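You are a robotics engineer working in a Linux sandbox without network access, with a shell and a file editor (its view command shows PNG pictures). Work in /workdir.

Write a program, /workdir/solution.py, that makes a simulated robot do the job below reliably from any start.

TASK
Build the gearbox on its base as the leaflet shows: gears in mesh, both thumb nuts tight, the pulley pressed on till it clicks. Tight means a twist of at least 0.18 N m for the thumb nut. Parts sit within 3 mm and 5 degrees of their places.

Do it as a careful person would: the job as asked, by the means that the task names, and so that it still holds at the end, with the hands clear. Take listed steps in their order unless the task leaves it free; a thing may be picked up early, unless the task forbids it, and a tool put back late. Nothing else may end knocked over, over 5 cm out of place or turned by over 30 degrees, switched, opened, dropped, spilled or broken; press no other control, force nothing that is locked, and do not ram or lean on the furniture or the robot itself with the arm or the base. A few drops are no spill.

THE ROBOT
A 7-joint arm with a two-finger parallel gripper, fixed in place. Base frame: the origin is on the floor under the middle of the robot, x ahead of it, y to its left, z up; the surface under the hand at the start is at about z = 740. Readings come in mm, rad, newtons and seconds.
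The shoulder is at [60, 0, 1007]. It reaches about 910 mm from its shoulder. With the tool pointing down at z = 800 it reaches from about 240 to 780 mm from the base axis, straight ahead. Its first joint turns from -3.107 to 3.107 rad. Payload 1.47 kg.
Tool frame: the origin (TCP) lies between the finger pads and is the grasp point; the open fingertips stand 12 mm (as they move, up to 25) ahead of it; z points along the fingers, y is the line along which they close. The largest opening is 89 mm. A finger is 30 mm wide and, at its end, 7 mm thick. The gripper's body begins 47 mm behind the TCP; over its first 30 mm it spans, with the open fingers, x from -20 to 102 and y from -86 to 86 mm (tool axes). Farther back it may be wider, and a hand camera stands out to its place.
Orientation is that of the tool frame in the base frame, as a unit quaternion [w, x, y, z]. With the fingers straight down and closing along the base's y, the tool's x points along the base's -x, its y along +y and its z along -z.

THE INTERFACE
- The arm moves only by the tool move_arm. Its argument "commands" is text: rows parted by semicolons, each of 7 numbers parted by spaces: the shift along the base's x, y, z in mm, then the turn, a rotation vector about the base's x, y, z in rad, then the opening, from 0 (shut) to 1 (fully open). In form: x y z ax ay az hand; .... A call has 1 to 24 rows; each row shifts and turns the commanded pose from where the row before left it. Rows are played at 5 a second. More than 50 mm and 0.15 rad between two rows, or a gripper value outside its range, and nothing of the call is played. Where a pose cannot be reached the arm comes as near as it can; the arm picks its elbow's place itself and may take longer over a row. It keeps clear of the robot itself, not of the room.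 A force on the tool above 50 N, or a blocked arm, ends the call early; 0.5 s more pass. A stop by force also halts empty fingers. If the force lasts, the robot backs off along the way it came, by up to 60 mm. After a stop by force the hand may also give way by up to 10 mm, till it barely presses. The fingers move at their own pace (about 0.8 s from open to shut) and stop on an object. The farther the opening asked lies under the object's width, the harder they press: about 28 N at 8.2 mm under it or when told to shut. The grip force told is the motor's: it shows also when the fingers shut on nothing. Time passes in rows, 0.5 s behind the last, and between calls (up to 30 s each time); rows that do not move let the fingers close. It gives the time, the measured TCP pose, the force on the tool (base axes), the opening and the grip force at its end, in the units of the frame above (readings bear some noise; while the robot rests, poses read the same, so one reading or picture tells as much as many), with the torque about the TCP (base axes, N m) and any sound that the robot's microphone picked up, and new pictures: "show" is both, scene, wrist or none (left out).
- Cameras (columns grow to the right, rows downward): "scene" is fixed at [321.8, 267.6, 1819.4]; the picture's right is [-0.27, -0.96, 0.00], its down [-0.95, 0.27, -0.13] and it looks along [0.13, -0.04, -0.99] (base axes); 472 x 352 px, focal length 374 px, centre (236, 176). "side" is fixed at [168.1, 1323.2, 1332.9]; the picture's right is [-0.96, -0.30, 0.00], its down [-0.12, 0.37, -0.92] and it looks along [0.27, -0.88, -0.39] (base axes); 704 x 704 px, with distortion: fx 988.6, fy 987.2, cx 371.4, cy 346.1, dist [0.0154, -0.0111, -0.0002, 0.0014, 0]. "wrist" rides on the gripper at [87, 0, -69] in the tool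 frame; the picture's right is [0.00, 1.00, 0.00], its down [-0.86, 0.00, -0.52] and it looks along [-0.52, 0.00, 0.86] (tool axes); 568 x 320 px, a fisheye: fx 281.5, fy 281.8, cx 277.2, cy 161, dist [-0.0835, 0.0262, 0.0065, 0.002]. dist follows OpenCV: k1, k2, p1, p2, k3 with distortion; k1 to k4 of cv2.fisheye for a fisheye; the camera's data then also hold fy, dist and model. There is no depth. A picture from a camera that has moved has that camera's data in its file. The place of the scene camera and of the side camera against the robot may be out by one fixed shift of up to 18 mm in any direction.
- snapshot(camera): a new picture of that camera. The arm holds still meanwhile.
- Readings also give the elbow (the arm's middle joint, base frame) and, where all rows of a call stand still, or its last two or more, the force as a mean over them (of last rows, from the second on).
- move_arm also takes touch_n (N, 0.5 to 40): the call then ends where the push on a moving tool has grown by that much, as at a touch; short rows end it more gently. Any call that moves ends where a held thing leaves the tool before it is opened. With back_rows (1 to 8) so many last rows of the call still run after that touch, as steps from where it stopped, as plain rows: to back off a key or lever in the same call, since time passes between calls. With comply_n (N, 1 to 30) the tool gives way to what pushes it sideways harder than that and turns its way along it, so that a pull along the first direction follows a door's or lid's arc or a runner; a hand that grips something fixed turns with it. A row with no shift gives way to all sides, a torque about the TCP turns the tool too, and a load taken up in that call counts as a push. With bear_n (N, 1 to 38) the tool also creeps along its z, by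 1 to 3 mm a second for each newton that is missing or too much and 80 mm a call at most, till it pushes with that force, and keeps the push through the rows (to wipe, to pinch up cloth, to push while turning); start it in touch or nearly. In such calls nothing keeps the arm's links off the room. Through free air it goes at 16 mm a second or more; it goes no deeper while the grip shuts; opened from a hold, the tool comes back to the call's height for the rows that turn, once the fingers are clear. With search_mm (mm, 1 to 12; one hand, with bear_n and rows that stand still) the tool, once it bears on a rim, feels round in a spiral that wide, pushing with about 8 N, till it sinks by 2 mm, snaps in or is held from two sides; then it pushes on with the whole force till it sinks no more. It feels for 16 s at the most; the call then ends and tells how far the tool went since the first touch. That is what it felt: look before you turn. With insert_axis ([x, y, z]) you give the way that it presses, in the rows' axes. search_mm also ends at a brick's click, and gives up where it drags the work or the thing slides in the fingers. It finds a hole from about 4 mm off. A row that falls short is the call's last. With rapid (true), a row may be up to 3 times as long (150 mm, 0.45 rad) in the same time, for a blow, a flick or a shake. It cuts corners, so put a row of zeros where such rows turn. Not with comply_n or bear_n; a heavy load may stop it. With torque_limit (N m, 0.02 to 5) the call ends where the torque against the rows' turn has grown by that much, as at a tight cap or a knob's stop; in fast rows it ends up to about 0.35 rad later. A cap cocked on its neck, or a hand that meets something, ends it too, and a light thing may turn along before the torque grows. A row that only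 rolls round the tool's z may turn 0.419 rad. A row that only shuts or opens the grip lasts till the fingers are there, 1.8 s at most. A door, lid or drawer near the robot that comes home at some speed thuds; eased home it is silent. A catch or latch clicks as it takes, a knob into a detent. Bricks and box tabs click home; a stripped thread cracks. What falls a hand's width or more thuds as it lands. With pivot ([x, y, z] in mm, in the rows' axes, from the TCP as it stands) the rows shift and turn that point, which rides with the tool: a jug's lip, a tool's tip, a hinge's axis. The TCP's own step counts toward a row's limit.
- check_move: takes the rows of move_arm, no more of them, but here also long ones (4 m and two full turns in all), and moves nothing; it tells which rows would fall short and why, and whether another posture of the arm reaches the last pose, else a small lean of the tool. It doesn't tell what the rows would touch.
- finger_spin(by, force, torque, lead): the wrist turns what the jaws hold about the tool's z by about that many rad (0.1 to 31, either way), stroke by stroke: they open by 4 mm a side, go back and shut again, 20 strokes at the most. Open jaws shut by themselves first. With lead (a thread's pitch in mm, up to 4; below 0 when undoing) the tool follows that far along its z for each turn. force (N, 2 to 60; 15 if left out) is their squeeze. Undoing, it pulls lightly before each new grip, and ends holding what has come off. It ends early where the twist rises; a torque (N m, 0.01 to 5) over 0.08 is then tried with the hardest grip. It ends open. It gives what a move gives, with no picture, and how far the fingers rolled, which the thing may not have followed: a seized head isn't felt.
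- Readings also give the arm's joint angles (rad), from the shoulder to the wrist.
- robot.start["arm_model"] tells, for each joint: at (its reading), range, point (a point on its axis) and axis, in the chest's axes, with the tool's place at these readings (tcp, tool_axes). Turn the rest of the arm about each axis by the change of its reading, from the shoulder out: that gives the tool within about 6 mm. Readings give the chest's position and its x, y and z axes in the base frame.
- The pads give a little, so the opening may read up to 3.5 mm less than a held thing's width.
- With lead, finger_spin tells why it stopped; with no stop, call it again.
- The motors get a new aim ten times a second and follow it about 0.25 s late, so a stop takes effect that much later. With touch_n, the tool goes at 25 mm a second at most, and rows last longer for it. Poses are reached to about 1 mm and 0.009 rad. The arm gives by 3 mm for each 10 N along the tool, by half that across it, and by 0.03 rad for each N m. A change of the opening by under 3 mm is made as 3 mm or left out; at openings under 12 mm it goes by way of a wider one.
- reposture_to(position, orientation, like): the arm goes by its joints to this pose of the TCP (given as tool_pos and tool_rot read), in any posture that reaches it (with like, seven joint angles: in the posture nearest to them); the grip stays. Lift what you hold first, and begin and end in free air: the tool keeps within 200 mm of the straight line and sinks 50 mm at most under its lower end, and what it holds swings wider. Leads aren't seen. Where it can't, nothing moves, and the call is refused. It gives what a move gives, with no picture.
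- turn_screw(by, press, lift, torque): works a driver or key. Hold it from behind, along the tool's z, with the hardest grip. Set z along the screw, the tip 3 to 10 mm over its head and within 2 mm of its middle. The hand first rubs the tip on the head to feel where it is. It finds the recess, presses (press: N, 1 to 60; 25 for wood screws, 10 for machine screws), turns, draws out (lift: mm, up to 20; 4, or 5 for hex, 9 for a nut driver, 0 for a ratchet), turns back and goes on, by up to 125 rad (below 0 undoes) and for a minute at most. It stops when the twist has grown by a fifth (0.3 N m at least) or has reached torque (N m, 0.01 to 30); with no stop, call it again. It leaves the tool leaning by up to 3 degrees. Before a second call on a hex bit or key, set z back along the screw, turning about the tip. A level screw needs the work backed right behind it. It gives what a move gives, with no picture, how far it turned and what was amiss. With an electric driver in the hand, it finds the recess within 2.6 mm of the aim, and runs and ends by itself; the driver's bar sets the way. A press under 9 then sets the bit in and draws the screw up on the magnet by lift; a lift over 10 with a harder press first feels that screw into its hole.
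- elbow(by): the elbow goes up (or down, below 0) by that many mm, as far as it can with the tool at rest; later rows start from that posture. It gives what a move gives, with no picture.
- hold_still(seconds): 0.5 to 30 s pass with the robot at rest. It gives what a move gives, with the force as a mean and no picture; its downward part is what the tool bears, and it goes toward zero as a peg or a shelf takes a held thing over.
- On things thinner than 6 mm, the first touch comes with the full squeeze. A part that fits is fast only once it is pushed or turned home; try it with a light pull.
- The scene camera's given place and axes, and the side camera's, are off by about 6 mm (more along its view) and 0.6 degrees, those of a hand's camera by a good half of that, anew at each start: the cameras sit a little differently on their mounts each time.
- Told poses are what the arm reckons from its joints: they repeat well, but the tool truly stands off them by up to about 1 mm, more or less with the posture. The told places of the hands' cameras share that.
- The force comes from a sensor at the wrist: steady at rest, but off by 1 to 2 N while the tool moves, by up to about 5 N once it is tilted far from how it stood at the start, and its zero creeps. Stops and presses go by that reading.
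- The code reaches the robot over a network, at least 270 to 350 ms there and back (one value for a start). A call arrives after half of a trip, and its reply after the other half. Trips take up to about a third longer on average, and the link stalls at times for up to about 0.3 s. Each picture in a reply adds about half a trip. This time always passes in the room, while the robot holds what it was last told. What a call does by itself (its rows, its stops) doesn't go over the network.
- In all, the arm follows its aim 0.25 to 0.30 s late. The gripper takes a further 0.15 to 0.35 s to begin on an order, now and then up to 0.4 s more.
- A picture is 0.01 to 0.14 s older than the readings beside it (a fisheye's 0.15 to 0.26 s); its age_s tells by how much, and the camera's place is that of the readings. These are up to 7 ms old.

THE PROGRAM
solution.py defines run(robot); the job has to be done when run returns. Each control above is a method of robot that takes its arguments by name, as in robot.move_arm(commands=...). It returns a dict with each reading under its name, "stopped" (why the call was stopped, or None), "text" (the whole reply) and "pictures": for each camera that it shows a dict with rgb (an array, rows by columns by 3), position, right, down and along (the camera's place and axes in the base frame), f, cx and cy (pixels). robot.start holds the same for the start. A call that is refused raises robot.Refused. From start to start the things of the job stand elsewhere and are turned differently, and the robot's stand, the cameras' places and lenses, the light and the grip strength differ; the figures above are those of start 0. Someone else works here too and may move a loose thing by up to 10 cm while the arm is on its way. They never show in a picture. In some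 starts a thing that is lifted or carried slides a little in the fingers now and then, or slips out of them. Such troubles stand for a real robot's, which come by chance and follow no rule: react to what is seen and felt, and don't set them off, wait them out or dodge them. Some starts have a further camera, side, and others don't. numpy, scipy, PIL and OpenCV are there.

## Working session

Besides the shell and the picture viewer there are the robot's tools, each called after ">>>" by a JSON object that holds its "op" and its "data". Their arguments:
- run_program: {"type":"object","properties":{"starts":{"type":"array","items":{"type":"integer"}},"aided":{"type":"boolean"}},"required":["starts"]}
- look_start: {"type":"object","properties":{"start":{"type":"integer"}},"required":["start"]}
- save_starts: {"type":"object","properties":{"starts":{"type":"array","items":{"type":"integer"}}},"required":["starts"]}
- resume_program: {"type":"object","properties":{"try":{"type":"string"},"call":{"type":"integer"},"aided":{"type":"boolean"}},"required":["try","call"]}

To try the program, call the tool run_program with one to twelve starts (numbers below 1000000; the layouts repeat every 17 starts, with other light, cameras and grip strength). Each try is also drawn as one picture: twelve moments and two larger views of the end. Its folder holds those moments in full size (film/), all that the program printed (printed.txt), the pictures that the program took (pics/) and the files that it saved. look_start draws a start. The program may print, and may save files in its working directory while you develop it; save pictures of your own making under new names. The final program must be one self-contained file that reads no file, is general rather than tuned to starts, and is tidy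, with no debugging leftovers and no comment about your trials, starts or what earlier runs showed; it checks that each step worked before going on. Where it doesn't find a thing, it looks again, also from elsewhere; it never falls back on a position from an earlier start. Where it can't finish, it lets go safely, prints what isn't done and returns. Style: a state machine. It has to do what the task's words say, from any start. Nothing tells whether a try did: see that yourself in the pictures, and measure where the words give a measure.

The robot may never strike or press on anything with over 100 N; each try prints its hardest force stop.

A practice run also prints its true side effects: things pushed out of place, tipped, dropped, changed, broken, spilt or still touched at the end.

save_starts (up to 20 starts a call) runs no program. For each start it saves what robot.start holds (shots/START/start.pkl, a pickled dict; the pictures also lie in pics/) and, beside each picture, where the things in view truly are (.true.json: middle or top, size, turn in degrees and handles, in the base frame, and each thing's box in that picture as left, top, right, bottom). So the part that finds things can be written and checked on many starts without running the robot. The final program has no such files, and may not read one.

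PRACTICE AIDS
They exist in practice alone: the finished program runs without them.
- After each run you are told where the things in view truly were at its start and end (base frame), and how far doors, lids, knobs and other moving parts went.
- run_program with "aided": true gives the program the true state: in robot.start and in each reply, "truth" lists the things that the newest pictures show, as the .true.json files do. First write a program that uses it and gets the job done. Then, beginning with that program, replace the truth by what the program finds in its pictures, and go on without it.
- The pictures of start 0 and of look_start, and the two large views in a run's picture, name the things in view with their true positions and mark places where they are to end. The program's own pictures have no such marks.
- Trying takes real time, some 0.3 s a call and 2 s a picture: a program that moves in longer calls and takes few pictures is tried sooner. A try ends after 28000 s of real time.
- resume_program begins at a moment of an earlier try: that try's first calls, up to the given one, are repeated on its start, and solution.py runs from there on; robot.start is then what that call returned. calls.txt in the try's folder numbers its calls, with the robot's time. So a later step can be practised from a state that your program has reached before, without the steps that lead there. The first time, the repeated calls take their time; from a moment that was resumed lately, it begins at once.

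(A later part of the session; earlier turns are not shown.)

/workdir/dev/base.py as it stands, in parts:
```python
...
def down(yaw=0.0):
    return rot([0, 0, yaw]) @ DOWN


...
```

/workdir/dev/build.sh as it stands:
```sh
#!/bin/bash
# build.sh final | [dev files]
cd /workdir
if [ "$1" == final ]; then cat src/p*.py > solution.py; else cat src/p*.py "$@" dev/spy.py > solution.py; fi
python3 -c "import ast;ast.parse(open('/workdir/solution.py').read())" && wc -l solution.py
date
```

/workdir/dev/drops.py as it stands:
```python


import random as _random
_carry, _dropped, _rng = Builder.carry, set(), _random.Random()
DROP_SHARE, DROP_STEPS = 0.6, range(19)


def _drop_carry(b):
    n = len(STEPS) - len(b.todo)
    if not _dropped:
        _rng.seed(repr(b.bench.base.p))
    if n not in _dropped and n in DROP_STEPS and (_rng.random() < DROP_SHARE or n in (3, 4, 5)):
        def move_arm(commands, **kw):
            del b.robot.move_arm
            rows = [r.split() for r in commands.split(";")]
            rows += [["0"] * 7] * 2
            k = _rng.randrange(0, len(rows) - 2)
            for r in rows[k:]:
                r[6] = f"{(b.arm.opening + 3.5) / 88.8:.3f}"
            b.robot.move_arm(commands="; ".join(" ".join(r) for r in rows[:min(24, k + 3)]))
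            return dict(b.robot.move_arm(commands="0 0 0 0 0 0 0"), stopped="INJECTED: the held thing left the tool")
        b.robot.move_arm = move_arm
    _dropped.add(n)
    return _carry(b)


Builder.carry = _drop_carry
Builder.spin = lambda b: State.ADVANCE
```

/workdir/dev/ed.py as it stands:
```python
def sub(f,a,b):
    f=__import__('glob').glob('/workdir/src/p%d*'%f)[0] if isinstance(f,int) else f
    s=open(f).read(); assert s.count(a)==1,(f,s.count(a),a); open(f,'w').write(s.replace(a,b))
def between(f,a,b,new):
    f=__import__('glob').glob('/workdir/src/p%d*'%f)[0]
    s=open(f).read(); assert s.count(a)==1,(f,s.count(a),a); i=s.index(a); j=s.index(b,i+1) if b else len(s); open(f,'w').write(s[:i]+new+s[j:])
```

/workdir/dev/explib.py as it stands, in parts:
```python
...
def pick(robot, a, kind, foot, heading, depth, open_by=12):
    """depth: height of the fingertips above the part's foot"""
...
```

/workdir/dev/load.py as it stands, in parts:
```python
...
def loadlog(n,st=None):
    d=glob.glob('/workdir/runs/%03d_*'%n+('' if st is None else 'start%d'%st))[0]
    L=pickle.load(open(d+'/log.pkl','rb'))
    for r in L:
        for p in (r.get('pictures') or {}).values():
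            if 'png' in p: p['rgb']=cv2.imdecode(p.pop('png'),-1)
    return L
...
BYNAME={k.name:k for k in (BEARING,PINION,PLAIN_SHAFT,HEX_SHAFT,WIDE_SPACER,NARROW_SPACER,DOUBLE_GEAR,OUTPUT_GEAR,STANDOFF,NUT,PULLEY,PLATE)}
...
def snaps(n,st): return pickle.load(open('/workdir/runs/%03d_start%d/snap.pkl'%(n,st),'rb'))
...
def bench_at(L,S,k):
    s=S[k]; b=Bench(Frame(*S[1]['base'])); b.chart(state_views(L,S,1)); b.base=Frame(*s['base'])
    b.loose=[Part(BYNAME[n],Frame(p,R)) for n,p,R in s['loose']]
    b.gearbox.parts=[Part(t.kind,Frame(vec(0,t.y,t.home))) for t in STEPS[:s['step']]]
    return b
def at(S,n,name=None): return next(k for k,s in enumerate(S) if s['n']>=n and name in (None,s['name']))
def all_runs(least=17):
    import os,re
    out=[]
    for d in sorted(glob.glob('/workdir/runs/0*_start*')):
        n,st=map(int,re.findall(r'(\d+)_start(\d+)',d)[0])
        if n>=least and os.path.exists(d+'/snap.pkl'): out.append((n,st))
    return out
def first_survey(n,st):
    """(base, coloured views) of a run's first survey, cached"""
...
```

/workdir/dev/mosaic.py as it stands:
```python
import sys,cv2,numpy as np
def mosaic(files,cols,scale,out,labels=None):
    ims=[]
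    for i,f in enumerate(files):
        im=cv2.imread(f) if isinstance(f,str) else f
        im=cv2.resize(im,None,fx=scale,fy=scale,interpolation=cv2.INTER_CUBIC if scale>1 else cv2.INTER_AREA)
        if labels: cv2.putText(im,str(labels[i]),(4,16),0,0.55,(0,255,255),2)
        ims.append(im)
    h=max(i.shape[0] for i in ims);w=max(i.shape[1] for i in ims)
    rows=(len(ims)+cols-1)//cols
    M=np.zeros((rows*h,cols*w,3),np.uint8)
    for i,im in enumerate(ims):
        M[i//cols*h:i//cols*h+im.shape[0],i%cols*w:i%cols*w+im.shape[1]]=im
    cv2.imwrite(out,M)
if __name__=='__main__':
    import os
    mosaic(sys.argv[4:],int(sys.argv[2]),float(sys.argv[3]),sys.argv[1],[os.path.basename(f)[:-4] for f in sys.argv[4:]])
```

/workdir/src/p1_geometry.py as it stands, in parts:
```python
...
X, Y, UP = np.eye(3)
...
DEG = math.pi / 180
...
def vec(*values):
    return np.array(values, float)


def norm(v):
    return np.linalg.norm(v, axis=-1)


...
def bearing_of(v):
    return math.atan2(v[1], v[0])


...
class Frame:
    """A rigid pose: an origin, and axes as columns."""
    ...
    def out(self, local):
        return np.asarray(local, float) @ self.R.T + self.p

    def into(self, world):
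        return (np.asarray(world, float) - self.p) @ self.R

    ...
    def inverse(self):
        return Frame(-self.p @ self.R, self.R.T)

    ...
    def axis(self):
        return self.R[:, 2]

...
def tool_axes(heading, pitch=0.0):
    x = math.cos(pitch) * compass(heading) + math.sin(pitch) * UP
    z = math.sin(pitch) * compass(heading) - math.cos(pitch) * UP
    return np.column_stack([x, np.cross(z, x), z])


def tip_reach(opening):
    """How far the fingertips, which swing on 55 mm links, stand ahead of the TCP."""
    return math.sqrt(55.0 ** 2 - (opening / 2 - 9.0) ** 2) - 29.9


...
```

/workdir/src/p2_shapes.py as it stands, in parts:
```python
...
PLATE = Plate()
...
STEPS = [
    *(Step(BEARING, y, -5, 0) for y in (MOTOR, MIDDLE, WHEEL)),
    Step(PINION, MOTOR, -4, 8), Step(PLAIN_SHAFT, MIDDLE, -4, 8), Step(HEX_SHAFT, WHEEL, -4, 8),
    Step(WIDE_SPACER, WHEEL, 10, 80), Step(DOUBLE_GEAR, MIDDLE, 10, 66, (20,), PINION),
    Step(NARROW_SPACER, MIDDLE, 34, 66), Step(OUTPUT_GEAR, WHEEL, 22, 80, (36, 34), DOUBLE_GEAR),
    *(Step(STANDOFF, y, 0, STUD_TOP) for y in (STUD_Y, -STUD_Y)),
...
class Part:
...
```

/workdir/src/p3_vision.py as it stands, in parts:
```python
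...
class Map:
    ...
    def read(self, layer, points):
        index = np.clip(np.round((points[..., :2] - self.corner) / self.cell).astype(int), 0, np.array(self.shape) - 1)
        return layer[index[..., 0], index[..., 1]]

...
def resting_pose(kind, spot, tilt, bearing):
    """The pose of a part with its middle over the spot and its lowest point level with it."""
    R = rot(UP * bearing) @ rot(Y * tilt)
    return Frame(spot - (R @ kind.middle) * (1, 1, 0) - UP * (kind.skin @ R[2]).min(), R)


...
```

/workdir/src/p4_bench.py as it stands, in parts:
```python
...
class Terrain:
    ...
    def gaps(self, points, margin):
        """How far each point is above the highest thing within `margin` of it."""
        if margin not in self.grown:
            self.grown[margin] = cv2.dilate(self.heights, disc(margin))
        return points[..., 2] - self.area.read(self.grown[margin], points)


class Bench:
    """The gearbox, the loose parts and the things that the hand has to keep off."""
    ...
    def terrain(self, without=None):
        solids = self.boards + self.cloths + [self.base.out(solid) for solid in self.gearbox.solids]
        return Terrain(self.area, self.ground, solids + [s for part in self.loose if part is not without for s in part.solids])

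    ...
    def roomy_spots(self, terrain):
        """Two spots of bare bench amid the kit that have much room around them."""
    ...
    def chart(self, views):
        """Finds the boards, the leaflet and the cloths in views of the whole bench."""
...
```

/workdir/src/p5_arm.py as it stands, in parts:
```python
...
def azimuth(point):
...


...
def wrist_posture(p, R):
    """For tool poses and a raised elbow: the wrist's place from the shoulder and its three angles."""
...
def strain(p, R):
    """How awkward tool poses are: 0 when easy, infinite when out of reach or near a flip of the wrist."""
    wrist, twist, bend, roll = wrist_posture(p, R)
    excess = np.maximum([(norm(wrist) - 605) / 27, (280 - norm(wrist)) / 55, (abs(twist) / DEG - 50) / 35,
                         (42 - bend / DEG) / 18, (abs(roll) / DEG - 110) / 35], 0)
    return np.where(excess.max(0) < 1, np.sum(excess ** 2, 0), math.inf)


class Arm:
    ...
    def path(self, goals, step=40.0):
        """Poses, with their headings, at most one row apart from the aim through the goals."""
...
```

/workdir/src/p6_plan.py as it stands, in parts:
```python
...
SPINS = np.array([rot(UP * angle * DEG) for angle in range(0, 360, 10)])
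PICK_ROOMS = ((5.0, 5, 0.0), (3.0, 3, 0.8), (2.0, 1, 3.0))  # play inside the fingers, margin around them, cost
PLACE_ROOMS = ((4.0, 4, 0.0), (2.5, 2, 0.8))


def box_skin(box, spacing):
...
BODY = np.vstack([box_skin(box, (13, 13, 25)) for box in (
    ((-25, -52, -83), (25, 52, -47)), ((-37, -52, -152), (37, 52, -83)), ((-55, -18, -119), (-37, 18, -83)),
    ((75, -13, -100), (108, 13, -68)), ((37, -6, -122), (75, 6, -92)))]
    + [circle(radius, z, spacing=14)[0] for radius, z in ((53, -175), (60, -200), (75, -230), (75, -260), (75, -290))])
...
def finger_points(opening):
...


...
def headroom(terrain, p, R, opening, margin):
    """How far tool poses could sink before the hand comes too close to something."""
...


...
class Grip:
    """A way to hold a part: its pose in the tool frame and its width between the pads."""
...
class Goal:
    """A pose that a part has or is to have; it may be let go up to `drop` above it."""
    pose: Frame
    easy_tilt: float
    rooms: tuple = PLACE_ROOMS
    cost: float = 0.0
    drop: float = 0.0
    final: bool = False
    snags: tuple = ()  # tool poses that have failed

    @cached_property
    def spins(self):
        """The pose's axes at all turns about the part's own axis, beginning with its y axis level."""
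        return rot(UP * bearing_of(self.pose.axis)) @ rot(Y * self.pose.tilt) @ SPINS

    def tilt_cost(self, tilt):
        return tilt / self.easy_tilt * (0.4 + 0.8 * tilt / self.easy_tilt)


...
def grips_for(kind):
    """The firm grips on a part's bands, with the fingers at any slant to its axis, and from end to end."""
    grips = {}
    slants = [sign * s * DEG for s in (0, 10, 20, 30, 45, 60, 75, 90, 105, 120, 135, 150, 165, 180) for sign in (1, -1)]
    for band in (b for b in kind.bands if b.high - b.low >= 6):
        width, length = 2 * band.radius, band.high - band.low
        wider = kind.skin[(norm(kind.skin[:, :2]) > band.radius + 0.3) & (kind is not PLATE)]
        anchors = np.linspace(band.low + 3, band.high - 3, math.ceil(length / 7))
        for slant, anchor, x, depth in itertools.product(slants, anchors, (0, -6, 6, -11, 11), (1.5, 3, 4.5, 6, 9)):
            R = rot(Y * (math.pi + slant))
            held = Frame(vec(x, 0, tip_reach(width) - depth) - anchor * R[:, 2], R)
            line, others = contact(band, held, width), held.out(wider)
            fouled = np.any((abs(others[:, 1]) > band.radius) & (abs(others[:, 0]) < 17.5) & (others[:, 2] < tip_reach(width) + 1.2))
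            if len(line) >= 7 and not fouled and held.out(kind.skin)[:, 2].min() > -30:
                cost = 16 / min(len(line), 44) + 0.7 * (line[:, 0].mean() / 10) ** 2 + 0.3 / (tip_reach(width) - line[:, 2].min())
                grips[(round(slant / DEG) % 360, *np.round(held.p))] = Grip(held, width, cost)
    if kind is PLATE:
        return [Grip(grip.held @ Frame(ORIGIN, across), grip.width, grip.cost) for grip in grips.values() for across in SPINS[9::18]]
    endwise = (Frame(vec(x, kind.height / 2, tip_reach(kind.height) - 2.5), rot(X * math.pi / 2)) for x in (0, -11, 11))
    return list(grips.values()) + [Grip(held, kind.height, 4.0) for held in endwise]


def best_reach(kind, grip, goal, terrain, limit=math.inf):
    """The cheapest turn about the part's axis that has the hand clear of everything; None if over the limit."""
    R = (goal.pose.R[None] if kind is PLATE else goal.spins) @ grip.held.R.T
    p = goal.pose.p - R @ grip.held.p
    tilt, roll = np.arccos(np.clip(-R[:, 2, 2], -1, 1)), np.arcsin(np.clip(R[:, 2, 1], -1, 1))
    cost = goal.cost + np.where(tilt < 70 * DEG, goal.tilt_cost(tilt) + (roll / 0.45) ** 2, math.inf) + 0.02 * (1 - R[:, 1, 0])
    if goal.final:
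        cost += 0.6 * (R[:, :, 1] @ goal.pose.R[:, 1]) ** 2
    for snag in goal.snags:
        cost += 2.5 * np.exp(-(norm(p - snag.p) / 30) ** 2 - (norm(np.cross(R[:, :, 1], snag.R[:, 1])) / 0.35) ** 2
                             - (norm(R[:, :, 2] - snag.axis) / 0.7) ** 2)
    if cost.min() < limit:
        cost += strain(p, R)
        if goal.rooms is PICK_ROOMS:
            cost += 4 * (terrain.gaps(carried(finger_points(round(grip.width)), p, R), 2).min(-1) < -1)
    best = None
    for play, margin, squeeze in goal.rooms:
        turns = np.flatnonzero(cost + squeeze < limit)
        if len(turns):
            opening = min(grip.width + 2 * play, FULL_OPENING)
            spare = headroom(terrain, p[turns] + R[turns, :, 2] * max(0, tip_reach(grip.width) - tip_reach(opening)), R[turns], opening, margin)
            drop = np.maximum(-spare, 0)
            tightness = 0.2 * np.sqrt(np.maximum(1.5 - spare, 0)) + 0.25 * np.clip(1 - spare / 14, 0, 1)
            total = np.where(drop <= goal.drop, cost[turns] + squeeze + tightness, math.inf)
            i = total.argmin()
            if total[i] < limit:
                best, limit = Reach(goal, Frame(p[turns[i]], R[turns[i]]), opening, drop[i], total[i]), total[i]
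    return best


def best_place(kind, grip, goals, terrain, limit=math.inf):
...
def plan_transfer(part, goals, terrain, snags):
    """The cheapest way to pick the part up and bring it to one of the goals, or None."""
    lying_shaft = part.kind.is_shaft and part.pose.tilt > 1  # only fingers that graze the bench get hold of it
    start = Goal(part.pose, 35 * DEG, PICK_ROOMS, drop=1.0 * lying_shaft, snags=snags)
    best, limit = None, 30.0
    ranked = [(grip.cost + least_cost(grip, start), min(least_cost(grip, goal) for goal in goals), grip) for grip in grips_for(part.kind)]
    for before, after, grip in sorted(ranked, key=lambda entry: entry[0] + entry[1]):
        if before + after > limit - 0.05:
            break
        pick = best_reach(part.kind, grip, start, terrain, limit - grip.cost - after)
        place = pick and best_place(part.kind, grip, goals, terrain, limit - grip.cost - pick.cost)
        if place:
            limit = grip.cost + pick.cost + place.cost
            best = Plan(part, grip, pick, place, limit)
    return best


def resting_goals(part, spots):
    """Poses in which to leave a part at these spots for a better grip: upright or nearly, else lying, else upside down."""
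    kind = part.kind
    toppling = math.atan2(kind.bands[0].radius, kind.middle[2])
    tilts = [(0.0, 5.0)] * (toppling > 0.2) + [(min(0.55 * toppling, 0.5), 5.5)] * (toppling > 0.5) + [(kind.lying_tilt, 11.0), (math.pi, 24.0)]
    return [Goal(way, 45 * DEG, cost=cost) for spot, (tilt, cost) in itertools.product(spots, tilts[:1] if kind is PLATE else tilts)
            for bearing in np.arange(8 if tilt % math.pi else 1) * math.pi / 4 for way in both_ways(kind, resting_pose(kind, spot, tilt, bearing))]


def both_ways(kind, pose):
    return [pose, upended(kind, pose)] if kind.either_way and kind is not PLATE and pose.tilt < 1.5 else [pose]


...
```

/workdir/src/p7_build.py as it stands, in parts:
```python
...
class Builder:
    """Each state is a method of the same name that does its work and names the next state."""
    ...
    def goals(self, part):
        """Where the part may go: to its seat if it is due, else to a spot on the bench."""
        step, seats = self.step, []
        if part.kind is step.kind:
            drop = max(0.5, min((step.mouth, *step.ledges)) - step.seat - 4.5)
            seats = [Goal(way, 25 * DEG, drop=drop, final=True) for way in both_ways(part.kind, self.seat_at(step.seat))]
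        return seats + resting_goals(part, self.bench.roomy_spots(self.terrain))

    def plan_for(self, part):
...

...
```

```bash
cd /workdir/dev && cat > lie1.py <<'EOF'
from load import *
import os
def case(n,st,call,kn):
    f=f'cache/lie{st}.pkl';kind=BYNAME[kn]
    if not os.path.exists(f):
        L=loadlog(n,st);S=snaps(n,st);k=at(S,call,'choose');B=bench_at(L,S,k);del L
        pickle.dump((B.base.p,B.base.R,B.area.corner,B.ground,B.boards,B.cloths,[(p.kind.name,p.pose.p,p.pose.R) for p in B.loose if p.kind is not kind],S[k]['step']),open(f,'wb'))
    p,R,c,g,bo,cl,lo,s=pickle.load(open(f,'rb'))
    B=Bench(Frame(vec(*(c+(420,700)),p[2])));B.base=Frame(p,R);B.ground=g;B.boards=bo;B.cloths=cl;B.loose=[Part(BYNAME[n],Frame(p,R)) for n,p,R in lo]
    B.gearbox.parts=[Part(t.kind,Frame(vec(0,t.y,t.home))) for t in STEPS[:s]]
    step=STEPS[s];drop=max(0.5,min((step.mouth,*step.ledges))-step.seat-4.5)
    return kind,B,[Goal(B.base@Frame(vec(0,step.y,step.seat)),25*DEG,drop=drop,final=True)]
CASES=[(27,185,104,'pinion shaft'),(27,186,187,'hex shaft'),(27,177,175,'plain shaft')]
if __name__=='__main__':
  for a in CASES:
    kind,B,seats=case(*a);t=B.terrain();spot=B.roomy_spots(t)[0];print(kind.name)
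    by={}
    for g in grips_for(kind):
        s=round(math.degrees(math.atan2(-g.held.R[0,2],-g.held.R[2,2])))
        if 25<abs(s)<80: by.setdefault(s,[]).append(g)
    for s,G in sorted(by.items()):
        ok=[(g,r) for g in G if (r:=best_place(kind,g,seats,t))]
        pose=resting_pose(kind,spot,kind.lying_tilt,90*DEG);res=[]
        for g,r in ok:
            T=max((Frame(pose.p,pose.R@S)@g.held.inverse() for S in SPINS[::18]),key=lambda T:-T.axis[2])
            res.append((T.out(finger_points(g.width+6))[:,2].min()-740,T.out(BODY)[:,2].min()-740,math.degrees(math.asin(T.R[2,0])),g.width,g.held.into(UP*24)[2],r.cost))
        print(' slant',s,len(G),'placeable',len(ok),np.array(max(res)) if res else '')
EOF
export OMP_NUM_THREADS=1 OPENBLAS_NUM_THREADS=1; time python3 lie1.py
```

```text
pinion shaft
 slant -75 86 placeable 0 
 slant -60 106 placeable 48 [  0.01  10.73 -40.63   8.    56.41   6.75]
 slant -45 130 placeable 120 [  9.24 -14.44 -55.63  27.4   13.6    4.87]
 slant -30 137 placeable 137 [  8.92 -47.17 -70.63  27.4   15.78   1.99]
 slant 30 137 placeable 137 [ 8.92  7.81 70.63 27.4  15.78  1.85]
 slant 45 130 placeable 121 [ 9.24 37.77 55.63 27.4  13.6   4.02]
 slant 60 106 placeable 62 [ 0.34 49.2  40.63 12.   41.81  6.22]
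 slant 75 86 placeable 0 
hex shaft
 slant -75 96 placeable 0 
 slant -60 121 placeable 0 
 slant -45 172 placeable 152 [  1.32  -6.49 -48.75   8.    40.61   5.43]
 slant -30 185 placeable 185 [  2.22 -39.11 -63.75  11.    24.12   2.38]
 slant 30 185 placeable 185 [ 2.22 15.06 63.75 11.   24.12  1.79]
 slant 45 179 placeable 178 [ 2.6  43.37 48.75 11.   21.93  4.  ]
 slant 60 122 placeable 94 [ 0.36 55.28 33.75  8.   44.38  7.87]
 slant 75 96 placeable 0 
plain shaft
 slant -75 118 placeable 0 
 slant -60 114 placeable 57 [ -1.25  26.38 -33.14   8.    54.91   6.76]
 slant -45 138 placeable 124 [  1.21  -5.2  -48.14   8.    22.49   5.27]
 slant -30 166 placeable 166 [  1.22 -38.81 -63.14   8.    17.71   2.47]
 slant 30 166 placeable 166 [ 1.22 15.25 63.14  8.   17.71  2.41]
 slant 45 138 placeable 124 [ 1.21 42.6  48.14  8.   22.49  5.  ]
 slant 60 114 placeable 57 [-1.25 54.17 33.14  8.   54.91  6.25]
 slant 75 118 placeable 0 
real	0m23.675s
user	0m22.758s
sys	0m0.874s
```

```bash
cd /workdir/dev && cat > lie3.py <<'EOF'
from load import *
for spot in [(365,-30),(415,70),(515,-30),(600,170)]:
    for pitch in (33,41,48,-33):
        o=''
        for h in range(0,181,15):
            p=vec(*spot,765);R=tool_axes(h*DEG+azimuth(p),pitch*DEG)
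            s=strain(p,R);w,tw,b,r=wrist_posture(p,R)
            o+=f' {h}:'+(f'{s:.1f}' if s<9 else f'({tw/DEG:.0f},{b/DEG:.0f},{r/DEG:.0f},{norm(w):.0f})' if 40<h<130 else '-')
        print(spot,pitch,o)
EOF
python3 lie3.py
cat > e.py <<'EOF'
from ed import *
sub(6,'(1.5, 3, 4.5, 6, 9)','(1.5, 2.1, 3, 4.5, 6, 9)')
sub(6,'drop=1.0 * lying_shaft','drop=1.6 * lying_shaft')
EOF
python3 e.py
cat > lie0.py <<'EOF'
from lie1 import *
from multiprocessing import Pool
def job(a):
    kind,B,seats=case(*a);t=B.terrain()
    o=f'{kind.name} base {B.base.p} T{kind.lying_tilt/DEG:.1f} grips {len(grips_for(kind))}\n'
    for spot in B.roomy_spots(t)[:1]:
        o+=f' {spot-B.base.p}';t0=time.time()
        for d in range(0,360,45):   # direction the foot points to
            pose=resting_pose(kind,spot,kind.lying_tilt,(d+180)*DEG)
            p=plan_transfer(Part(kind,pose),seats,t,[])
            pit=lambda f: math.degrees(math.asin(f.R[2,0]))
            o+=f' {d}:'+(f'c{p.cost:.1f}/w{p.grip.width:.0f}/{pit(p.pick.tool):.0f},{pit(p.place.tool):.0f}/d{p.pick.drop:.1f}' if p else '-')
        o+=f' {time.time()-t0:.0f}s\n'
    return o
if __name__=='__main__':
    for r in Pool(2).imap(job,CASES): print(r,end='')
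EOF
export OMP_NUM_THREADS=1 OPENBLAS_NUM_THREADS=1; time python3 lie0.py
```

```text
(365, -30) 33  0:- 15:- 30:- 45:(95,26,-143,217) 60:2.6 75:(61,39,-145,253) 90:(48,44,-149,279) 105:(38,49,-153,305) 120:(29,54,-157,329) 135:- 150:- 165:- 180:-
(365, -30) 41  0:- 15:- 30:- 45:(100,35,-154,213) 60:(80,41,-153,235) 75:(64,47,-153,264) 90:(51,52,-155,296) 105:(40,57,-157,327) 120:(30,62,-160,355) 135:- 150:- 165:- 180:-
(365, -30) 48  0:- 15:- 30:- 45:(100,44,-162,211) 60:(81,49,-160,241) 75:(65,54,-159,276) 90:(51,59,-159,312) 105:(40,64,-160,346) 120:(31,69,-163,378) 135:- 150:- 165:- 180:-
(365, -30) -33  0:0.0 15:0.0 30:0.0 45:0.0 60:0.0 75:0.0 90:0.0 105:0.4 120:1.7 135:- 150:- 165:- 180:-
(415, 70) 33  0:- 15:- 30:- 45:(93,25,-140,268) 60:1.5 75:0.9 90:1.0 105:(37,52,-149,356) 120:(29,57,-154,381) 135:- 150:- 165:- 180:-
(415, 70) 41  0:- 15:- 30:- 45:(100,34,-151,263) 60:(80,40,-149,283) 75:(64,47,-149,312) 90:(51,53,-151,344) 105:(40,60,-153,376) 120:(30,65,-157,406) 135:- 150:- 165:- 180:-
(415, 70) 48  0:- 15:- 30:- 45:(103,42,-159,259) 60:(83,48,-156,287) 75:(66,54,-155,321) 90:(52,60,-155,358) 105:(41,67,-156,394) 120:(31,73,-159,428) 135:- 150:- 165:- 180:-
(415, 70) -33  0:0.0 15:0.0 30:0.0 45:0.0 60:0.0 75:0.0 90:0.0 105:0.1 120:0.8 135:- 150:- 165:- 180:-
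(515, -30) 33  0:- 15:- 30:- 45:2.2 60:0.9 75:0.5 90:0.6 105:0.9 120:(27,64,-149,470) 135:- 150:- 165:- 180:-
(515, -30) 41  0:- 15:- 30:- 45:(96,32,-142,345) 60:1.4 75:0.9 90:0.9 105:(39,65,-147,461) 120:(30,73,-151,494) 135:- 150:- 165:- 180:-
(515, -30) 48  0:- 15:- 30:- 45:(101,40,-151,340) 60:(82,47,-148,366) 75:(65,55,-146,400) 90:(52,63,-147,439) 105:(41,72,-149,478) 120:(32,80,-153,514) 135:- 150:- 165:- 180:-
(515, -30) -33  0:0.0 15:0.0 30:0.0 45:0.0 60:0.0 75:0.0 90:0.0 105:0.0 120:0.5 135:1.9 150:- 165:- 180:-
(600, 170) 33  0:- 15:- 30:- 45:1.2 60:0.2 75:0.1 90:0.3 105:0.5 120:0.8 135:- 150:- 165:- 180:-
(600, 170) 41  0:- 15:- 30:- 45:(85,31,-128,438) 60:0.6 75:0.3 90:0.4 105:0.6 120:0.9 135:- 150:- 165:- 180:-
(600, 170) 48  0:- 15:- 30:- 45:(95,37,-139,434) 60:1.1 75:0.6 90:0.6 105:0.7 120:1.0 135:- 150:- 165:- 180:-
(600, 170) -33  0:- 15:- 30:0.3 45:0.0 60:0.0 75:0.0 90:0.0 105:0.0 120:0.2 135:1.1 150:- 165:- 180:-
pinion shaft base [534.92  70.42 762.45] T100.6 grips 2910
 [-120.      0.    -22.45] 0:- 45:- 90:c11.0/w27/52,-45/d1.1 135:- 180:- 225:- 270:c11.1/w27/52,-45/d1.1 315:c11.4/w27/52,-45/d1.1 27s
hex shaft base [484.68 -29.93 762.25] T93.7 grips 3104
 [-120.      0.    -22.25] 0:- 45:- 90:- 135:- 180:- 225:- 270:- 315:- 51s
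plain shaft base [634.26 -28.94 760.95] T93.1 grips 3184
 [-120.      0.    -20.95] 0:- 45:- 90:- 135:- 180:- 225:- 270:- 315:- 50s
real	1m20.499s
user	2m10.651s
sys	0m0.251s
```

```bash
cd /workdir/dev && export OMP_NUM_THREADS=1 OPENBLAS_NUM_THREADS=1; python3 lie1.py | grep -v "slant -\?30\|75"; cat > lie2.py <<'EOF'
from lie1 import *
kind,B,seats=case(*CASES[2])
for g in grips_for(kind):
    s=round(math.degrees(math.atan2(-g.held.R[0,2],-g.held.R[2,2])))
    c=g.held.into(vec(-16*np.sign(s),0,tip_reach(8)))
    if abs(s)==60 and abs(c[0])<5.3: print(s,c,round(g.cost,2),bool(best_place(kind,g,seats,B.terrain())))
EOF
python3 lie2.py
```

```text
pinion shaft
 slant -60 130 placeable 59 [  0.69  11.42 -40.63   8.    56.86   6.74]
 slant -45 156 placeable 146 [  9.24 -14.44 -55.63  27.4   13.6    4.87]
 slant 45 156 placeable 147 [ 9.24 37.77 55.63 27.4  13.6   4.02]
 slant 60 130 placeable 76 [ 1.02 49.88 40.63 12.   42.26  5.95]
hex shaft
 slant -60 144 placeable 0 
plain shaft
 slant -60 130 placeable 66 [ -0.49  27.14 -33.14   8.    55.36   6.74]
 slant -45 158 placeable 144 [  1.21  -5.2  -48.14   8.    22.49   5.27]
 slant 45 158 placeable 144 [ 1.21 42.6  48.14  8.   22.49  5.  ]
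 slant 60 130 placeable 66 [-0.49 54.93 33.14  8.   55.36  6.23]
60 [ 4.32  0.   33.99] 2.89 False
60 [ 4.32  0.   40.95] 2.9 False
60 [ 5.1  0.  40.5] 2.33 False
60 [ 4.32  0.   47.91] 2.9 False
60 [ 5.1   0.   47.46] 2.34 False
60 [ 4.32  0.   54.87] 3.1 False
60 [ 5.1   0.   54.42] 2.28 False
60 [ 4.32  0.   61.82] 3.11 False
60 [ 5.1   0.   61.37] 2.28 False
60 [ 4.32  0.   68.78] 3.37 True
60 [ 5.1   0.   68.33] 2.38 True
-60 [-4.32  0.   33.99] 2.89 False
-60 [-4.32  0.   40.95] 2.9 False
-60 [-5.1  0.  40.5] 2.33 False
-60 [-4.32  0.   47.91] 2.9 False
-60 [-5.1   0.   47.46] 2.34 False
-60 [-4.32  0.   54.87] 3.1 False
-60 [-5.1   0.   54.42] 2.28 False
-60 [-4.32  0.   61.82] 3.11 False
-60 [-5.1   0.   61.37] 2.28 False
-60 [-4.32  0.   68.78] 3.37 True
-60 [-5.1   0.   68.33] 2.38 True
```

```bash
cd /workdir/dev && export OMP_NUM_THREADS=1 OPENBLAS_NUM_THREADS=1; cat > j7.py <<'EOF'
from load import *
rows=[]
for n,st in all_runs(17):
    try: L=pickle.load(open('/workdir/runs/%03d_start%d/log.pkl'%(n,st),'rb'))
    except Exception as e: continue
    for i,r in enumerate(L[3:]):
        if 'joint angles' not in r: continue
        R=Rotation.from_quat(np.roll(r['tool_rot'],-1)).as_matrix();p=vec(*r['tool_pos'])
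        w,tw,b,ro=wrist_posture(p,R);J=np.degrees(r['joint angles'])
        rows.append((n,st,i+3,math.degrees(math.asin(R[2,0])),norm(w),tw/DEG,b/DEG,ro/DEG,*J))
A=np.array(rows);np.save('cache/j7.npy',A)
print(len(A))
k=A[(abs(A[:,7])>125)&(A[:,3]>20)]
print(len(k));seen=set()
for r in k[np.argsort(-abs(k[:,14]))]:
    if (r[0],r[1]) not in seen: seen.add((r[0],r[1]));print(np.round(r).astype(int))
EOF
python3 j7.py | head -40
```

```text
14534
325
[  26  169    4   35  425   34   67 -136   29   25  -61  119   52   80 -148]
[  25  151   10   35  492  -32   72  135  167  -35 -129  102  -53   87  148]
[  25  152    4   35  420   34   67 -137   25   21  -56  121   48   77 -147]
[  17    5  228   20  282   21   59 -128  -49  -29   46  150   40   69 -145]
[  18   34   16   20  466   20   64 -129    8   28  -60  109   42   74 -144]
[  27  186    4   35  430   34   67 -137    9   18  -39  119   43   73 -143]
[ 20  13 201  60 512 -57  78 143  33  43  -4  99 -54  76 142]
[  26  163   10   35  506  -35   70  129  163  -38 -131   98  -58   85  142]
[  25  111    4   35  446   37   64 -131   28   27  -53  114   54   78 -142]
[  19   12   16   20  607   16   82 -130  -30   52  -38   62   43   90 -141]
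[  19    2   16   20  570   17   75 -128  -20   43  -40   78   42   84 -141]
[  25  106   16   20  467   20   64 -128    3   24  -52  110   38   72 -141]
[  19    6   17   20  465   20   64 -129    0   23  -49  110   36   71 -141]
[  18    8   16   20  607   16   82 -129  -30   51  -37   63   42   90 -141]
[  27  174  151   20  467   19   64 -129   -1   23  -47  110   35   71 -140]
[  26  170  175   45  430   53   59 -144  -27   29   14  121   47   55 -140]
[  17    4  111   20  570   17   76 -129  -10   41  -33   79   37   82 -140]
[  25  133   18   20  469   19   64 -129   -6   21  -42  110   33   70 -138]
[  26  160   19   20  476   19   65 -130    3   21  -37  108   32   69 -138]
[  17    3   16   20  533   19   70 -127  -16   34  -35   91   37   76 -138]
[ 20  11 131  71 570 -68  83 140  57  58 -10  81 -61  78 138]
[  20    9    4   35  450   37   64 -130   14   22  -36  114   48   72 -137]
[  26  173   16   20  535   19   70 -127  -18   33  -33   91   35   76 -137]
[  25  103   16   20  568   18   75 -128  -29   39  -26   80   32   80 -137]
[  24  130    4   35  492   37   67 -127   16   32  -41  103   54   78 -136]
[  19    1   18   20  477   19   65 -129   -2   20  -30  108   29   69 -136]
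[  25  115  133   20  482   19   66 -130  -39   21  -24  107   27   69 -136]
[  27  185    4   35  431   40   61 -127   32   21  -48  118   54   71 -136]
[  24  141  106   20  546   18   72 -130  -29   32  -18   88   27   75 -135]
[  27  177   19   20  477   19   65 -129   -8   19  -24  108   27   68 -135]
[  18   39   17   20  434   21   61 -126    6   15  -47  119   32   65 -134]
[  25  125  130   20  465   20   64 -129  -25   17  -20  111   25   65 -133]
[  24  107  104   20  547   18   73 -130  -35   32  -10   88   23   74 -133]
[  18   10  162   20  433   20   62 -129  -28   10  -21  119   24   63 -132]
[  20   14    4   35  513   34   71 -129  -14   29  -11   98   39   74 -132]
[ 26 165 276  20 452 -20  63 128  19  14  14 115 -24  64 131]
[  17    0  206   20  390   21   60 -128  -78    2   37  130   19   59 -127]
[  26  176  131   20  577   18   76 -128  -39   38    9   78   12   75 -125]
```

```bash
cd /workdir/dev && export OMP_NUM_THREADS=1 OPENBLAS_NUM_THREADS=1; cat > e.py <<'EOF'
from ed import *
sub(6,'(1.5, 2.1, 3, 4.5, 6, 9)','(1.5, 3, 4.5, 6, 9)')
sub(6,'drop=1.6 * lying_shaft','drop=2.7 * lying_shaft')
sub(5,'''(abs(roll) / DEG - 110) / 35], 0)
    return np.where(excess.max(0) < 1, np.sum(excess ** 2, 0), math.inf)''','''(abs(roll) / DEG - 110) / 44], 0)
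    return np.where(excess.max(0) < 1, vec(1, 1, 1, 1, 1.6) @ excess ** 2, math.inf)''')
between(6,'def resting_goals(','def both_ways','''def raising_cost(part, terrain):
    """How awkward a lying shaft will be to take with the hand leaning so far that it can then be stood up."""
    R = np.array([tool_axes(bearing_of(-part.pose.axis), pitch * DEG) for pitch in (34, 49)])
    p = part.centre + 10 * UP + 15 * part.pose.axis - 23 * R[:, :, 2]
    return np.minimum(strain(p, R) + 3 * (headroom(terrain, p, R, 18, 5) < 0), 3).sum()


def resting_goals(kind, spots, terrain):
    """Poses in which to leave a part at these spots for a better grip: upright or nearly, else lying, else upside down."""
    toppling = math.atan2(kind.bands[0].radius, kind.middle[2])
    tilts = [(0.0, 5.0)] * (toppling > 0.2) + [(min(0.55 * toppling, 0.5), 5.5)] * (toppling > 0.5) + [(kind.lying_tilt, 11.0), (math.pi, 24.0)]
    goals = []
    for spot, (tilt, cost) in itertools.product(spots, tilts[:1] if kind is PLATE else tilts):
        for bearing in azimuth(spot) + vec(0, 45, -45, 82, -82, 135, -135, 180) * DEG if tilt % math.pi else [0]:
            pose = resting_pose(kind, spot, tilt, bearing)
            later = raising_cost(Part(kind, pose), terrain) if kind.is_shaft and tilt < math.pi else 0
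            goals += [Goal(way, 45 * DEG, cost=cost + later) for way in both_ways(kind, pose)]
    return goals


''')
sub(7,'resting_goals(part, self.bench.roomy_spots(self.terrain))','resting_goals(part.kind, self.bench.roomy_spots(self.terrain), self.terrain)')
EOF
python3 e.py; cat > lie4.py <<'EOF'
# random lying shafts on recorded benches: how many transfers till the seat?
from lie1 import *
from multiprocessing import Pool
def bench_for(n,st,stepno):
    f=f'cache/b{n}_{st}.pkl'
    S=snaps(n,st)
    if not os.path.exists(f):
        b,V=first_survey(n,st);B=Bench(b);B.chart(V)
        pickle.dump((b.p,B.ground.astype(np.float32),B.boards,B.cloths),open(f,'wb'))
    p,g,bo,cl=pickle.load(open(f,'rb'))
    s=next(s for s in S if s['step']==stepno and s['name']=='choose')
    B=Bench(Frame(p));B.base=Frame(*s['base']);B.ground=g;B.boards=bo;B.cloths=cl
    B.loose=[Part(BYNAME[n],Frame(p,R)) for n,p,R in s['loose']]
    B.gearbox.parts=[Part(t.kind,Frame(vec(0,t.y,t.home))) for t in STEPS[:stepno]]
    return B
def builder(B,stepno):
    b=Builder.__new__(Builder);b.bench=B;b.todo=STEPS[stepno:];b.snags=[];return b
pit=lambda f: math.degrees(math.asin(f.R[2,0]))
def job(a):
    n,st,stepno=a;rng=np.random.default_rng(st*31+stepno)
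    B=bench_for(n,st,stepno);kind=STEPS[stepno].kind;old=next(p for p in B.loose if p.kind is kind);B.loose.remove(old);t=B.terrain()
    while True:
        spot=B.base.p+(old.centre-B.base.p)*rng.random()+rng.normal(0,45,3);spot[2]=t.area.read(t.heights,spot)
        part=Part(kind,resting_pose(kind,spot,kind.lying_tilt,rng.random()*6.283))
        if spot[2]<753 and t.gaps(part.skin,1).min()>-0.1: break
    o=f'{st} {kind.name[:5]} base{B.base.p[:2].round()} at{(spot-B.base.p).round()} f{bearing_of(-part.pose.axis)/DEG:.0f}:';t0=time.time()
    b=builder(B,stepno)
    for k in range(4):
        B.loose.append(part);b.terrain=B.terrain();p=b.plan_for(part);B.loose.remove(part)
        if p is None: o+=' NONE';break
        b.terrain=B.terrain();pl=best_place(kind,p.grip,b.goals(part),b.terrain)
        o+=f' [c{p.cost:.1f} w{p.grip.width:.0f} {pit(p.pick.tool):.0f},{pit(pl.tool):.0f} d{p.pick.drop:.1f}]'
        if pl.goal.final: break
        part=Part(kind,pl.goal.pose)
    else: o+=' LOOP'
    return o+f' {time.time()-t0:.0f}s'
if __name__=='__main__':
    runs=[r for r in all_runs(24) if r[0]<27]
    for r in Pool(2).imap(job,[(n,st,3+(i+k)%3) for i,(n,st) in enumerate(runs) for k in (0,)]): print(r,flush=True)
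EOF
time python3 lie4.py
```

```text
107 pinio base[585. 121.] at[ 72.  16. -22.] f75: [c10.3 w27 52,-45 d1.9] 2s
130 plain base[585.  20.] at[ 80. 106. -22.] f46: [c15.4 w8 3,3 d0.0] [c10.0 w8 48,-45 d2.2] 6s
141 hex s base[585. 121.] at[ 93. 149. -11.] f46: [c10.7 w8 29,-60 d1.6] 2s
155 pinio base[635.  71.] at[-22. 153. -12.] f171: [c14.2 w12 4,4 d0.0] [c9.3 w12 56,-45 d0.0] 4s
103 plain base[635.  70.] at[111. 172. -22.] f-62: [c15.9 w8 -3,-3 d1.5] [c9.0 w8 63,-30 d2.1] 6s
106 hex s base[585. 170.] at[ 97.  31. -22.] f-98: [c11.9 w11 -33,60 d2.4] 3s
111 pinio base[534.  20.] at[-14. 216. -11.] f72: [c16.7 w27 -4,-4 d0.0] [c9.6 w12 55,-45 d2.4] 3s
real	0m26.551s
user	0m49.972s
sys	0m1.464s
```

```bash
cd /workdir/dev && export OMP_NUM_THREADS=1 OPENBLAS_NUM_THREADS=1; cat > e.py <<'EOF'
from ed import *
sub(6,'0.25 * np.clip(1 - spare / 14, 0, 1)\n','0.25 * np.clip(1 - spare / 14, 0, 1) + 0.7 * drop * (not goal.final)\n')
sub(6,'it may be let go up to `drop` above it.','the hand may be kept up to `drop` above it.')
sub('lie4.py',"old=next(p for p in B.loose if p.kind is kind);B.loose.remove(old);t=B.terrain()","old=next((p for p in B.loose if p.kind is kind),None)\n    if old is None: return f'{st} no {kind.name}'\n    B.loose.remove(old);t=B.terrain()")
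sub('lie4.py',"for k in (0,)","for k in (0,1,2)")
EOF
python3 e.py; time python3 lie4.py
```

```text
107 pinio base[585. 121.] at[ 72.  16. -22.] f75: [c11.5 w27 52,-45 d1.1] 2s
107 plain base[585. 120.] at[-82.  16. -22.] f0: [c16.0 w8 3,3 d0.0] [c11.3 w8 48,-45 d1.8] 6s
107 hex s base[585. 120.] at[ 95.  67. -22.] f131: [c15.0 w11 -4,-4 d0.0] [c10.0 w11 49,-45 d0.0] 6s
130 plain base[585.  20.] at[ 80. 106. -22.] f46: [c15.4 w8 3,3 d0.0] [c11.4 w8 48,-45 d1.8] 5s
130 hex s base[585.  21.] at[ 91. 132. -22.] f30: [c18.4 w8 4,4 d2.2] [c10.0 w11 49,-45 d0.0] 6s
130 pinio base[585.  21.] at[-56. 221. -11.] f-145: [c12.6 w27 -41,60 d1.2] 1s
141 hex s base[585. 121.] at[ 93. 149. -11.] f46: [c11.2 w8 29,-60 d0.0] 2s
141 pinio base[585. 120.] at[-55. 198. -11.] f80: [c11.1 w27 -41,60 d0.0] 2s
141 plain base[585. 121.] at[-54. 174. -11.] f-4: [c15.0 w8 3,3 d0.0] [c11.2 w8 48,-45 d1.8] 6s
155 pinio base[635.  71.] at[-22. 153. -12.] f171: [c14.2 w12 4,4 d0.0] [c9.3 w12 56,-45 d0.0] 2s
155 plain base[635.  70.] at[ 38. 156. -12.] f-63: [c14.1 w8 63,-30 d2.2] 3s
155 hex s base[636.  70.] at[160. 188. -23.] f-168: [c18.1 w11 26,26 d0.0] [c9.7 w11 49,-45 d0.0] 4s
103 plain base[635.  70.] at[111. 172. -22.] f-62: [c16.6 w8 3,3 d0.0] [c10.1 w8 63,-30 d0.4] 6s
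103 hex s base[635.  70.] at[ 95.  31. -22.] f40: [c14.4 w11 4,4 d0.0] [c9.2 w11 64,-30 d0.3] 4s
103 pinio base[635.  70.] at[-18. 222. -11.] f-99: [c14.4 w12 4,4 d0.0] [c9.3 w12 56,-45 d0.0] 2s
106 hex s base[585. 170.] at[ 97.  31. -22.] f-98: [c13.6 w11 -33,60 d2.4] 2s
106 pinio base[585. 170.] at[127. 301. -22.] f-160: [c15.9 w27 19,19 d0.0] [c9.3 w12 56,-45 d0.0] 2s
106 plain base[585. 170.] at[123.  97. -22.] f-4: [c14.7 w8 3,3 d0.0] [c11.1 w8 48,-45 d1.8] 6s
111 pinio base[534.  20.] at[-14. 216. -11.] f72: [c16.7 w27 -4,-4 d0.0] [c11.0 w12 55,-45 d1.6] 3s
111 plain base[535.  20.] at[ 88. 218. -11.] f-84: NONE 4s
111 hex s base[535.  20.] at[-64. 199. -11.] f-168: [c11.3 w11 -34,60 d0.8] 2s
115 no plain shaft
115 hex s base[585.  21.] at[ 80.  95. -22.] f-38: [c11.6 w11 48,-45 d2.4] 2s
115 pinio base[585.  21.] at[113. 206. -22.] f67: [c16.6 w8 -4,-4 d0.0] [c9.6 w12 56,-45 d0.0] 3s
125 hex s base[585.  71.] at[151. 234. -22.] f54: NONE 3s
125 pinio base[585.  70.] at[ 20. 234. -11.] f105: [c15.9 w27 -4,-4 d0.0] [c9.8 w27 55,-45 d0.0] 3s
125 plain base[585.  70.] at[-26. 157. -11.] f28: [c15.5 w8 3,3 d0.0] [c11.5 w8 48,-45 d2.2] 7s
133 pinio base[585. -30.] at[-104.   96.  -22.] f1: [c14.9 w27 -4,-4 d0.0] [c10.5 w27 -41,60 d0.0] 3s
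133 plain base[585. -30.] at[ -62. -106.  -22.] f152: [c16.8 w8 -3,-3 d0.0] [c11.5 w8 48,-45 d2.2] 7s
133 hex s base[585. -30.] at[ 33. 170. -11.] f-95: [c16.2 w8 -4,-4 d0.0] [c10.0 w11 49,-45 d0.0] 7s
151 plain base[535.  70.] at[102. -10. -22.] f7: [c17.7 w8 3,3 d0.0] [c13.5 w8 47,-45 d2.6] 6s
151 hex s base[535.  71.] at[ 95. 143. -22.] f-106: [c13.9 w11 -34,60 d2.2] 2s
151 pinio base[535.  70.] at[-36. 314. -11.] f-124: [c16.7 w27 4,4 d0.0] [c10.1 w27 55,-45 d0.0] 2s
152 hex s base[485. -30.] at[ 31. 152. -12.] f130: [c21.1 w8 -11,-11 d0.0] [c20.1 w11 -11,-11 d0.2] [c11.6 w11 -34,60 d0.8] 14s
152 pinio base[485. -30.] at[-28. 167. -12.] f172: [c17.1 w27 -11,-11 d0.0] [c10.3 w27 55,-45 d0.0] 3s
152 plain base[486. -31.] at[-94.  89. -23.] f-157: [c19.7 w8 -3,-3 d0.0] [c14.1 w8 33,-60 d2.1] 7s
160 pinio base[635. -30.] at[110. 137. -22.] f-73: [c14.8 w27 4,4 d0.0] [c9.4 w12 56,-45 d0.0] 2s
160 plain base[635. -29.] at[ 98.  83. -22.] f2: NONE 3s
160 hex s base[635. -30.] at[ 96. 105. -22.] f-131: [c15.2 w11 4,4 d0.0] [c9.2 w11 64,-30 d0.3] 4s
161 plain base[635.  20.] at[123. 103. -22.] f103: [c16.5 w8 3,3 d1.9] [c10.0 w8 63,-30 d1.1] 4s
161 hex s base[635.  20.] at[102.  86. -22.] f64: [c10.8 w11 -34,60 d0.8] 2s
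161 pinio base[635.  20.] at[175. 239. -22.] f-171: [c15.2 w27 19,19 d0.0] [c9.3 w12 56,-45 d0.0] 2s
163 hex s base[585.  20.] at[ 23. 159. -12.] f-51: [c10.4 w8 49,-45 d1.7] 2s
163 pinio base[585.  19.] at[-121.  221.  -12.] f-135: [c11.9 w27 -41,60 d0.2] 1s
163 plain base[585.  20.] at[-84. -32. -23.] f-71: [c11.5 w8 48,-45 d1.8] 2s
165 pinio base[635.  20.] at[-73. 169. -11.] f142: [c12.1 w27 -40,60 d0.3] 1s
165 plain base[635.  21.] at[-102.   -5.  -22.] f-122: [c15.2 w8 -3,-3 d0.0] [c10.1 w8 63,-30 d1.1] 6s
165 hex s base[635.  20.] at[ 34. 121. -22.] f156: NONE 3s
169 plain base[485. -30.] at[-79.  89. -22.] f147: [c19.4 w8 3,3 d0.0] [c12.7 w8 62,-30 d2.6] 7s
169 hex s base[485. -30.] at[-63.  35. -22.] f83: [c13.8 w8 -34,60 d1.7] 3s
169 pinio base[485. -30.] at[ 74.  46. -22.] f-105: [c18.4 w8 -11,-11 d0.0] [c10.3 w27 55,-45 d0.0] 3s
170 hex s base[585. 170.] at[ 31. 150. -11.] f-83: [c11.5 w11 -33,60 d0.0] 2s
170 pinio base[585. 170.] at[-60. 113. -22.] f-141: [c15.1 w27 -11,-11 d0.0] [c9.3 w12 56,-45 d0.0] 2s
170 plain base[585. 170.] at[ -1. 158. -11.] f114: [c14.7 w8 3,3 d0.0] [c11.1 w8 48,-45 d1.8] 10s
173 pinio base[635. 120.] at[-100.   54.  -22.] f-91: [c9.2 w12 56,-45 d0.0] 1s
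173 plain base[635. 120.] at[  9. 212. -11.] f75: [c17.0 w8 -33,60 d2.5] 3s
173 hex s base[635. 120.] at[ 22. 119. -22.] f170: [c21.2 w11 10,11 d1.9] [c9.5 w11 64,-30 d0.0] 5s
176 plain base[585.  70.] at[-37. 103. -12.] f12: [c18.3 w8 -12,-12 d0.0] [c11.5 w8 48,-45 d2.2] 13s
176 hex s base[585.  70.] at[ -7. 127. -22.] f-156: [c25.5 w8 -4,-4 d2.4] [c10.0 w11 49,-45 d0.0] 5s
176 pinio base[585.  70.] at[  8. 215. -11.] f106: [c15.3 w27 -4,-4 d0.0] [c9.8 w27 55,-45 d0.0] 3s
real	2m37.052s
user	5m0.919s
sys	0m4.100s
```

```bash
cd /workdir/dev && export OMP_NUM_THREADS=1 OPENBLAS_NUM_THREADS=1; cat > e.py <<'EOF'
from ed import *
sub(6,'for x in (0, -11, 11))','for x in (0, -10, 10, -14, 14))')
sub(6,'[Grip(held, kind.height, 4.0) for held in endwise]','[Grip(held, kind.height, 4 + (held.p[0] / 14) ** 8) for held in endwise]')
sub('lie4.py',"        if p is None: o+=' NONE';break\n","""        if p is None:
            o+=' NONE';h=b.terrain.heights;i,j=np.round(spot[:2]-B.area.corner).astype(int)
            cv2.imwrite(f'/workdir/view/n{st}_{stepno}.png',cv2.resize(cv2.applyColorMap(np.clip((h[i-70:i+70,j-70:j+70]-740)*6,0,255).astype(np.uint8),cv2.COLORMAP_JET),None,fx=2,fy=2,interpolation=0));break
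""")
sub('lie4.py',"for k in (0,1,2)]","for k in (0,1,2) if len(sys.argv)<2 or f'{st}/{3+(i+k)%3}' in sys.argv]")
EOF
python3 e.py; rm -f ../view/n*_*.png; time python3 lie4.py 111/4 125/5 160/4 165/5; python3 -c "
import cv2,glob,numpy as np
cv2.imwrite('/workdir/view/a.png',np.hstack([cv2.imread(f) for f in sorted(glob.glob('/workdir/view/n*_*.png'))]))"
```

```text
111 plain base[535.  20.] at[ 88. 218. -11.] f-84: NONE 6s
125 hex s base[585.  71.] at[151. 234. -22.] f54: NONE 3s
160 plain base[635. -29.] at[ 98.  83. -22.] f2: NONE 4s
165 hex s base[635.  20.] at[ 34. 121. -22.] f156: NONE 4s
real	0m10.600s
user	0m17.276s
sys	0m0.318s
```

View /workdir/view/a.png

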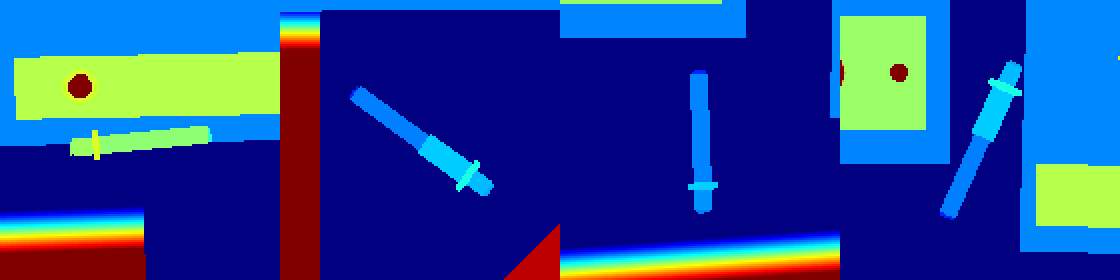

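```bash
cd /workdir/dev && export OMP_NUM_THREADS=1 OPENBLAS_NUM_THREADS=1; cat > e.py <<'EOF'
from ed import *
sub(6,'''    lying_shaft = part.kind.is_shaft and part.pose.tilt > 1  # only fingers that graze the bench get hold of it
    start = Goal(part.pose, 35 * DEG, PICK_ROOMS, drop=2.7 * lying_shaft, snags=snags)
''','''    start = Goal(part.pose, 35 * DEG, PICK_ROOMS, drop=GRAZE * (part.kind.is_shaft and part.pose.tilt > 1), snags=snags)
''')
sub(6,'''PLACE_ROOMS = ((4.0, 4, 0.0), (2.5, 2, 0.8))
''','''PLACE_ROOMS = ((4.0, 4, 0.0), (2.5, 2, 0.8))
GRAZE = 2.7  # a lying shaft is so thin that the fingertips have to give up their clearance over the bench
''')
sub(6,'Goal(way, 45 * DEG, cost=cost + later)','Goal(way, 45 * DEG, cost=cost + later, drop=1.5 * GRAZE * kind.is_shaft)')
EOF
python3 e.py; time python3 lie4.py 111/4 125/5 160/4 165/5 152/5 176/5 173/5; cd ..; dev/build.sh dev/trace.py dev/drops.py; python3 dev/names.py | head
```

```text
111 plain base[535.  20.] at[ 88. 218. -11.] f-84: NONE 6s
125 hex s base[585.  71.] at[151. 234. -22.] f54: NONE 4s
152 hex s base[485. -30.] at[ 31. 152. -12.] f130: [c19.2 w8 -4,-4 d0.0] [c11.6 w11 -34,60 d0.8] 7s
160 plain base[635. -29.] at[ 98.  83. -22.] f2: [c15.4 w8 3,3 d0.3] [c10.1 w8 63,-30 d1.1] 5s
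165 hex s base[635.  20.] at[ 34. 121. -22.] f156: [c17.9 w8 11,11 d0.7] [c9.3 w11 64,-30 d0.3] 6s
173 hex s base[635. 120.] at[ 22. 119. -22.] f170: [c18.9 w8 11,11 d2.1] [c9.5 w11 64,-30 d0.0] 4s
176 hex s base[585.  70.] at[ -7. 127. -22.] f-156: [c25.5 w8 -4,-4 d2.4] [c10.0 w11 49,-45 d0.0] 6s
2188 solution.py
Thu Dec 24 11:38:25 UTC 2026
unused local normal edges
unused local rows edges
unused local columns edges
unused local clear edges
unused local height rectangle
unused local corner rectangle
unused local spacing rectangle
unused local radius cylinder
unused local centre cylinder
unused local marks __init__
real	0m23.065s
user	0m39.015s
sys	0m0.363s
```

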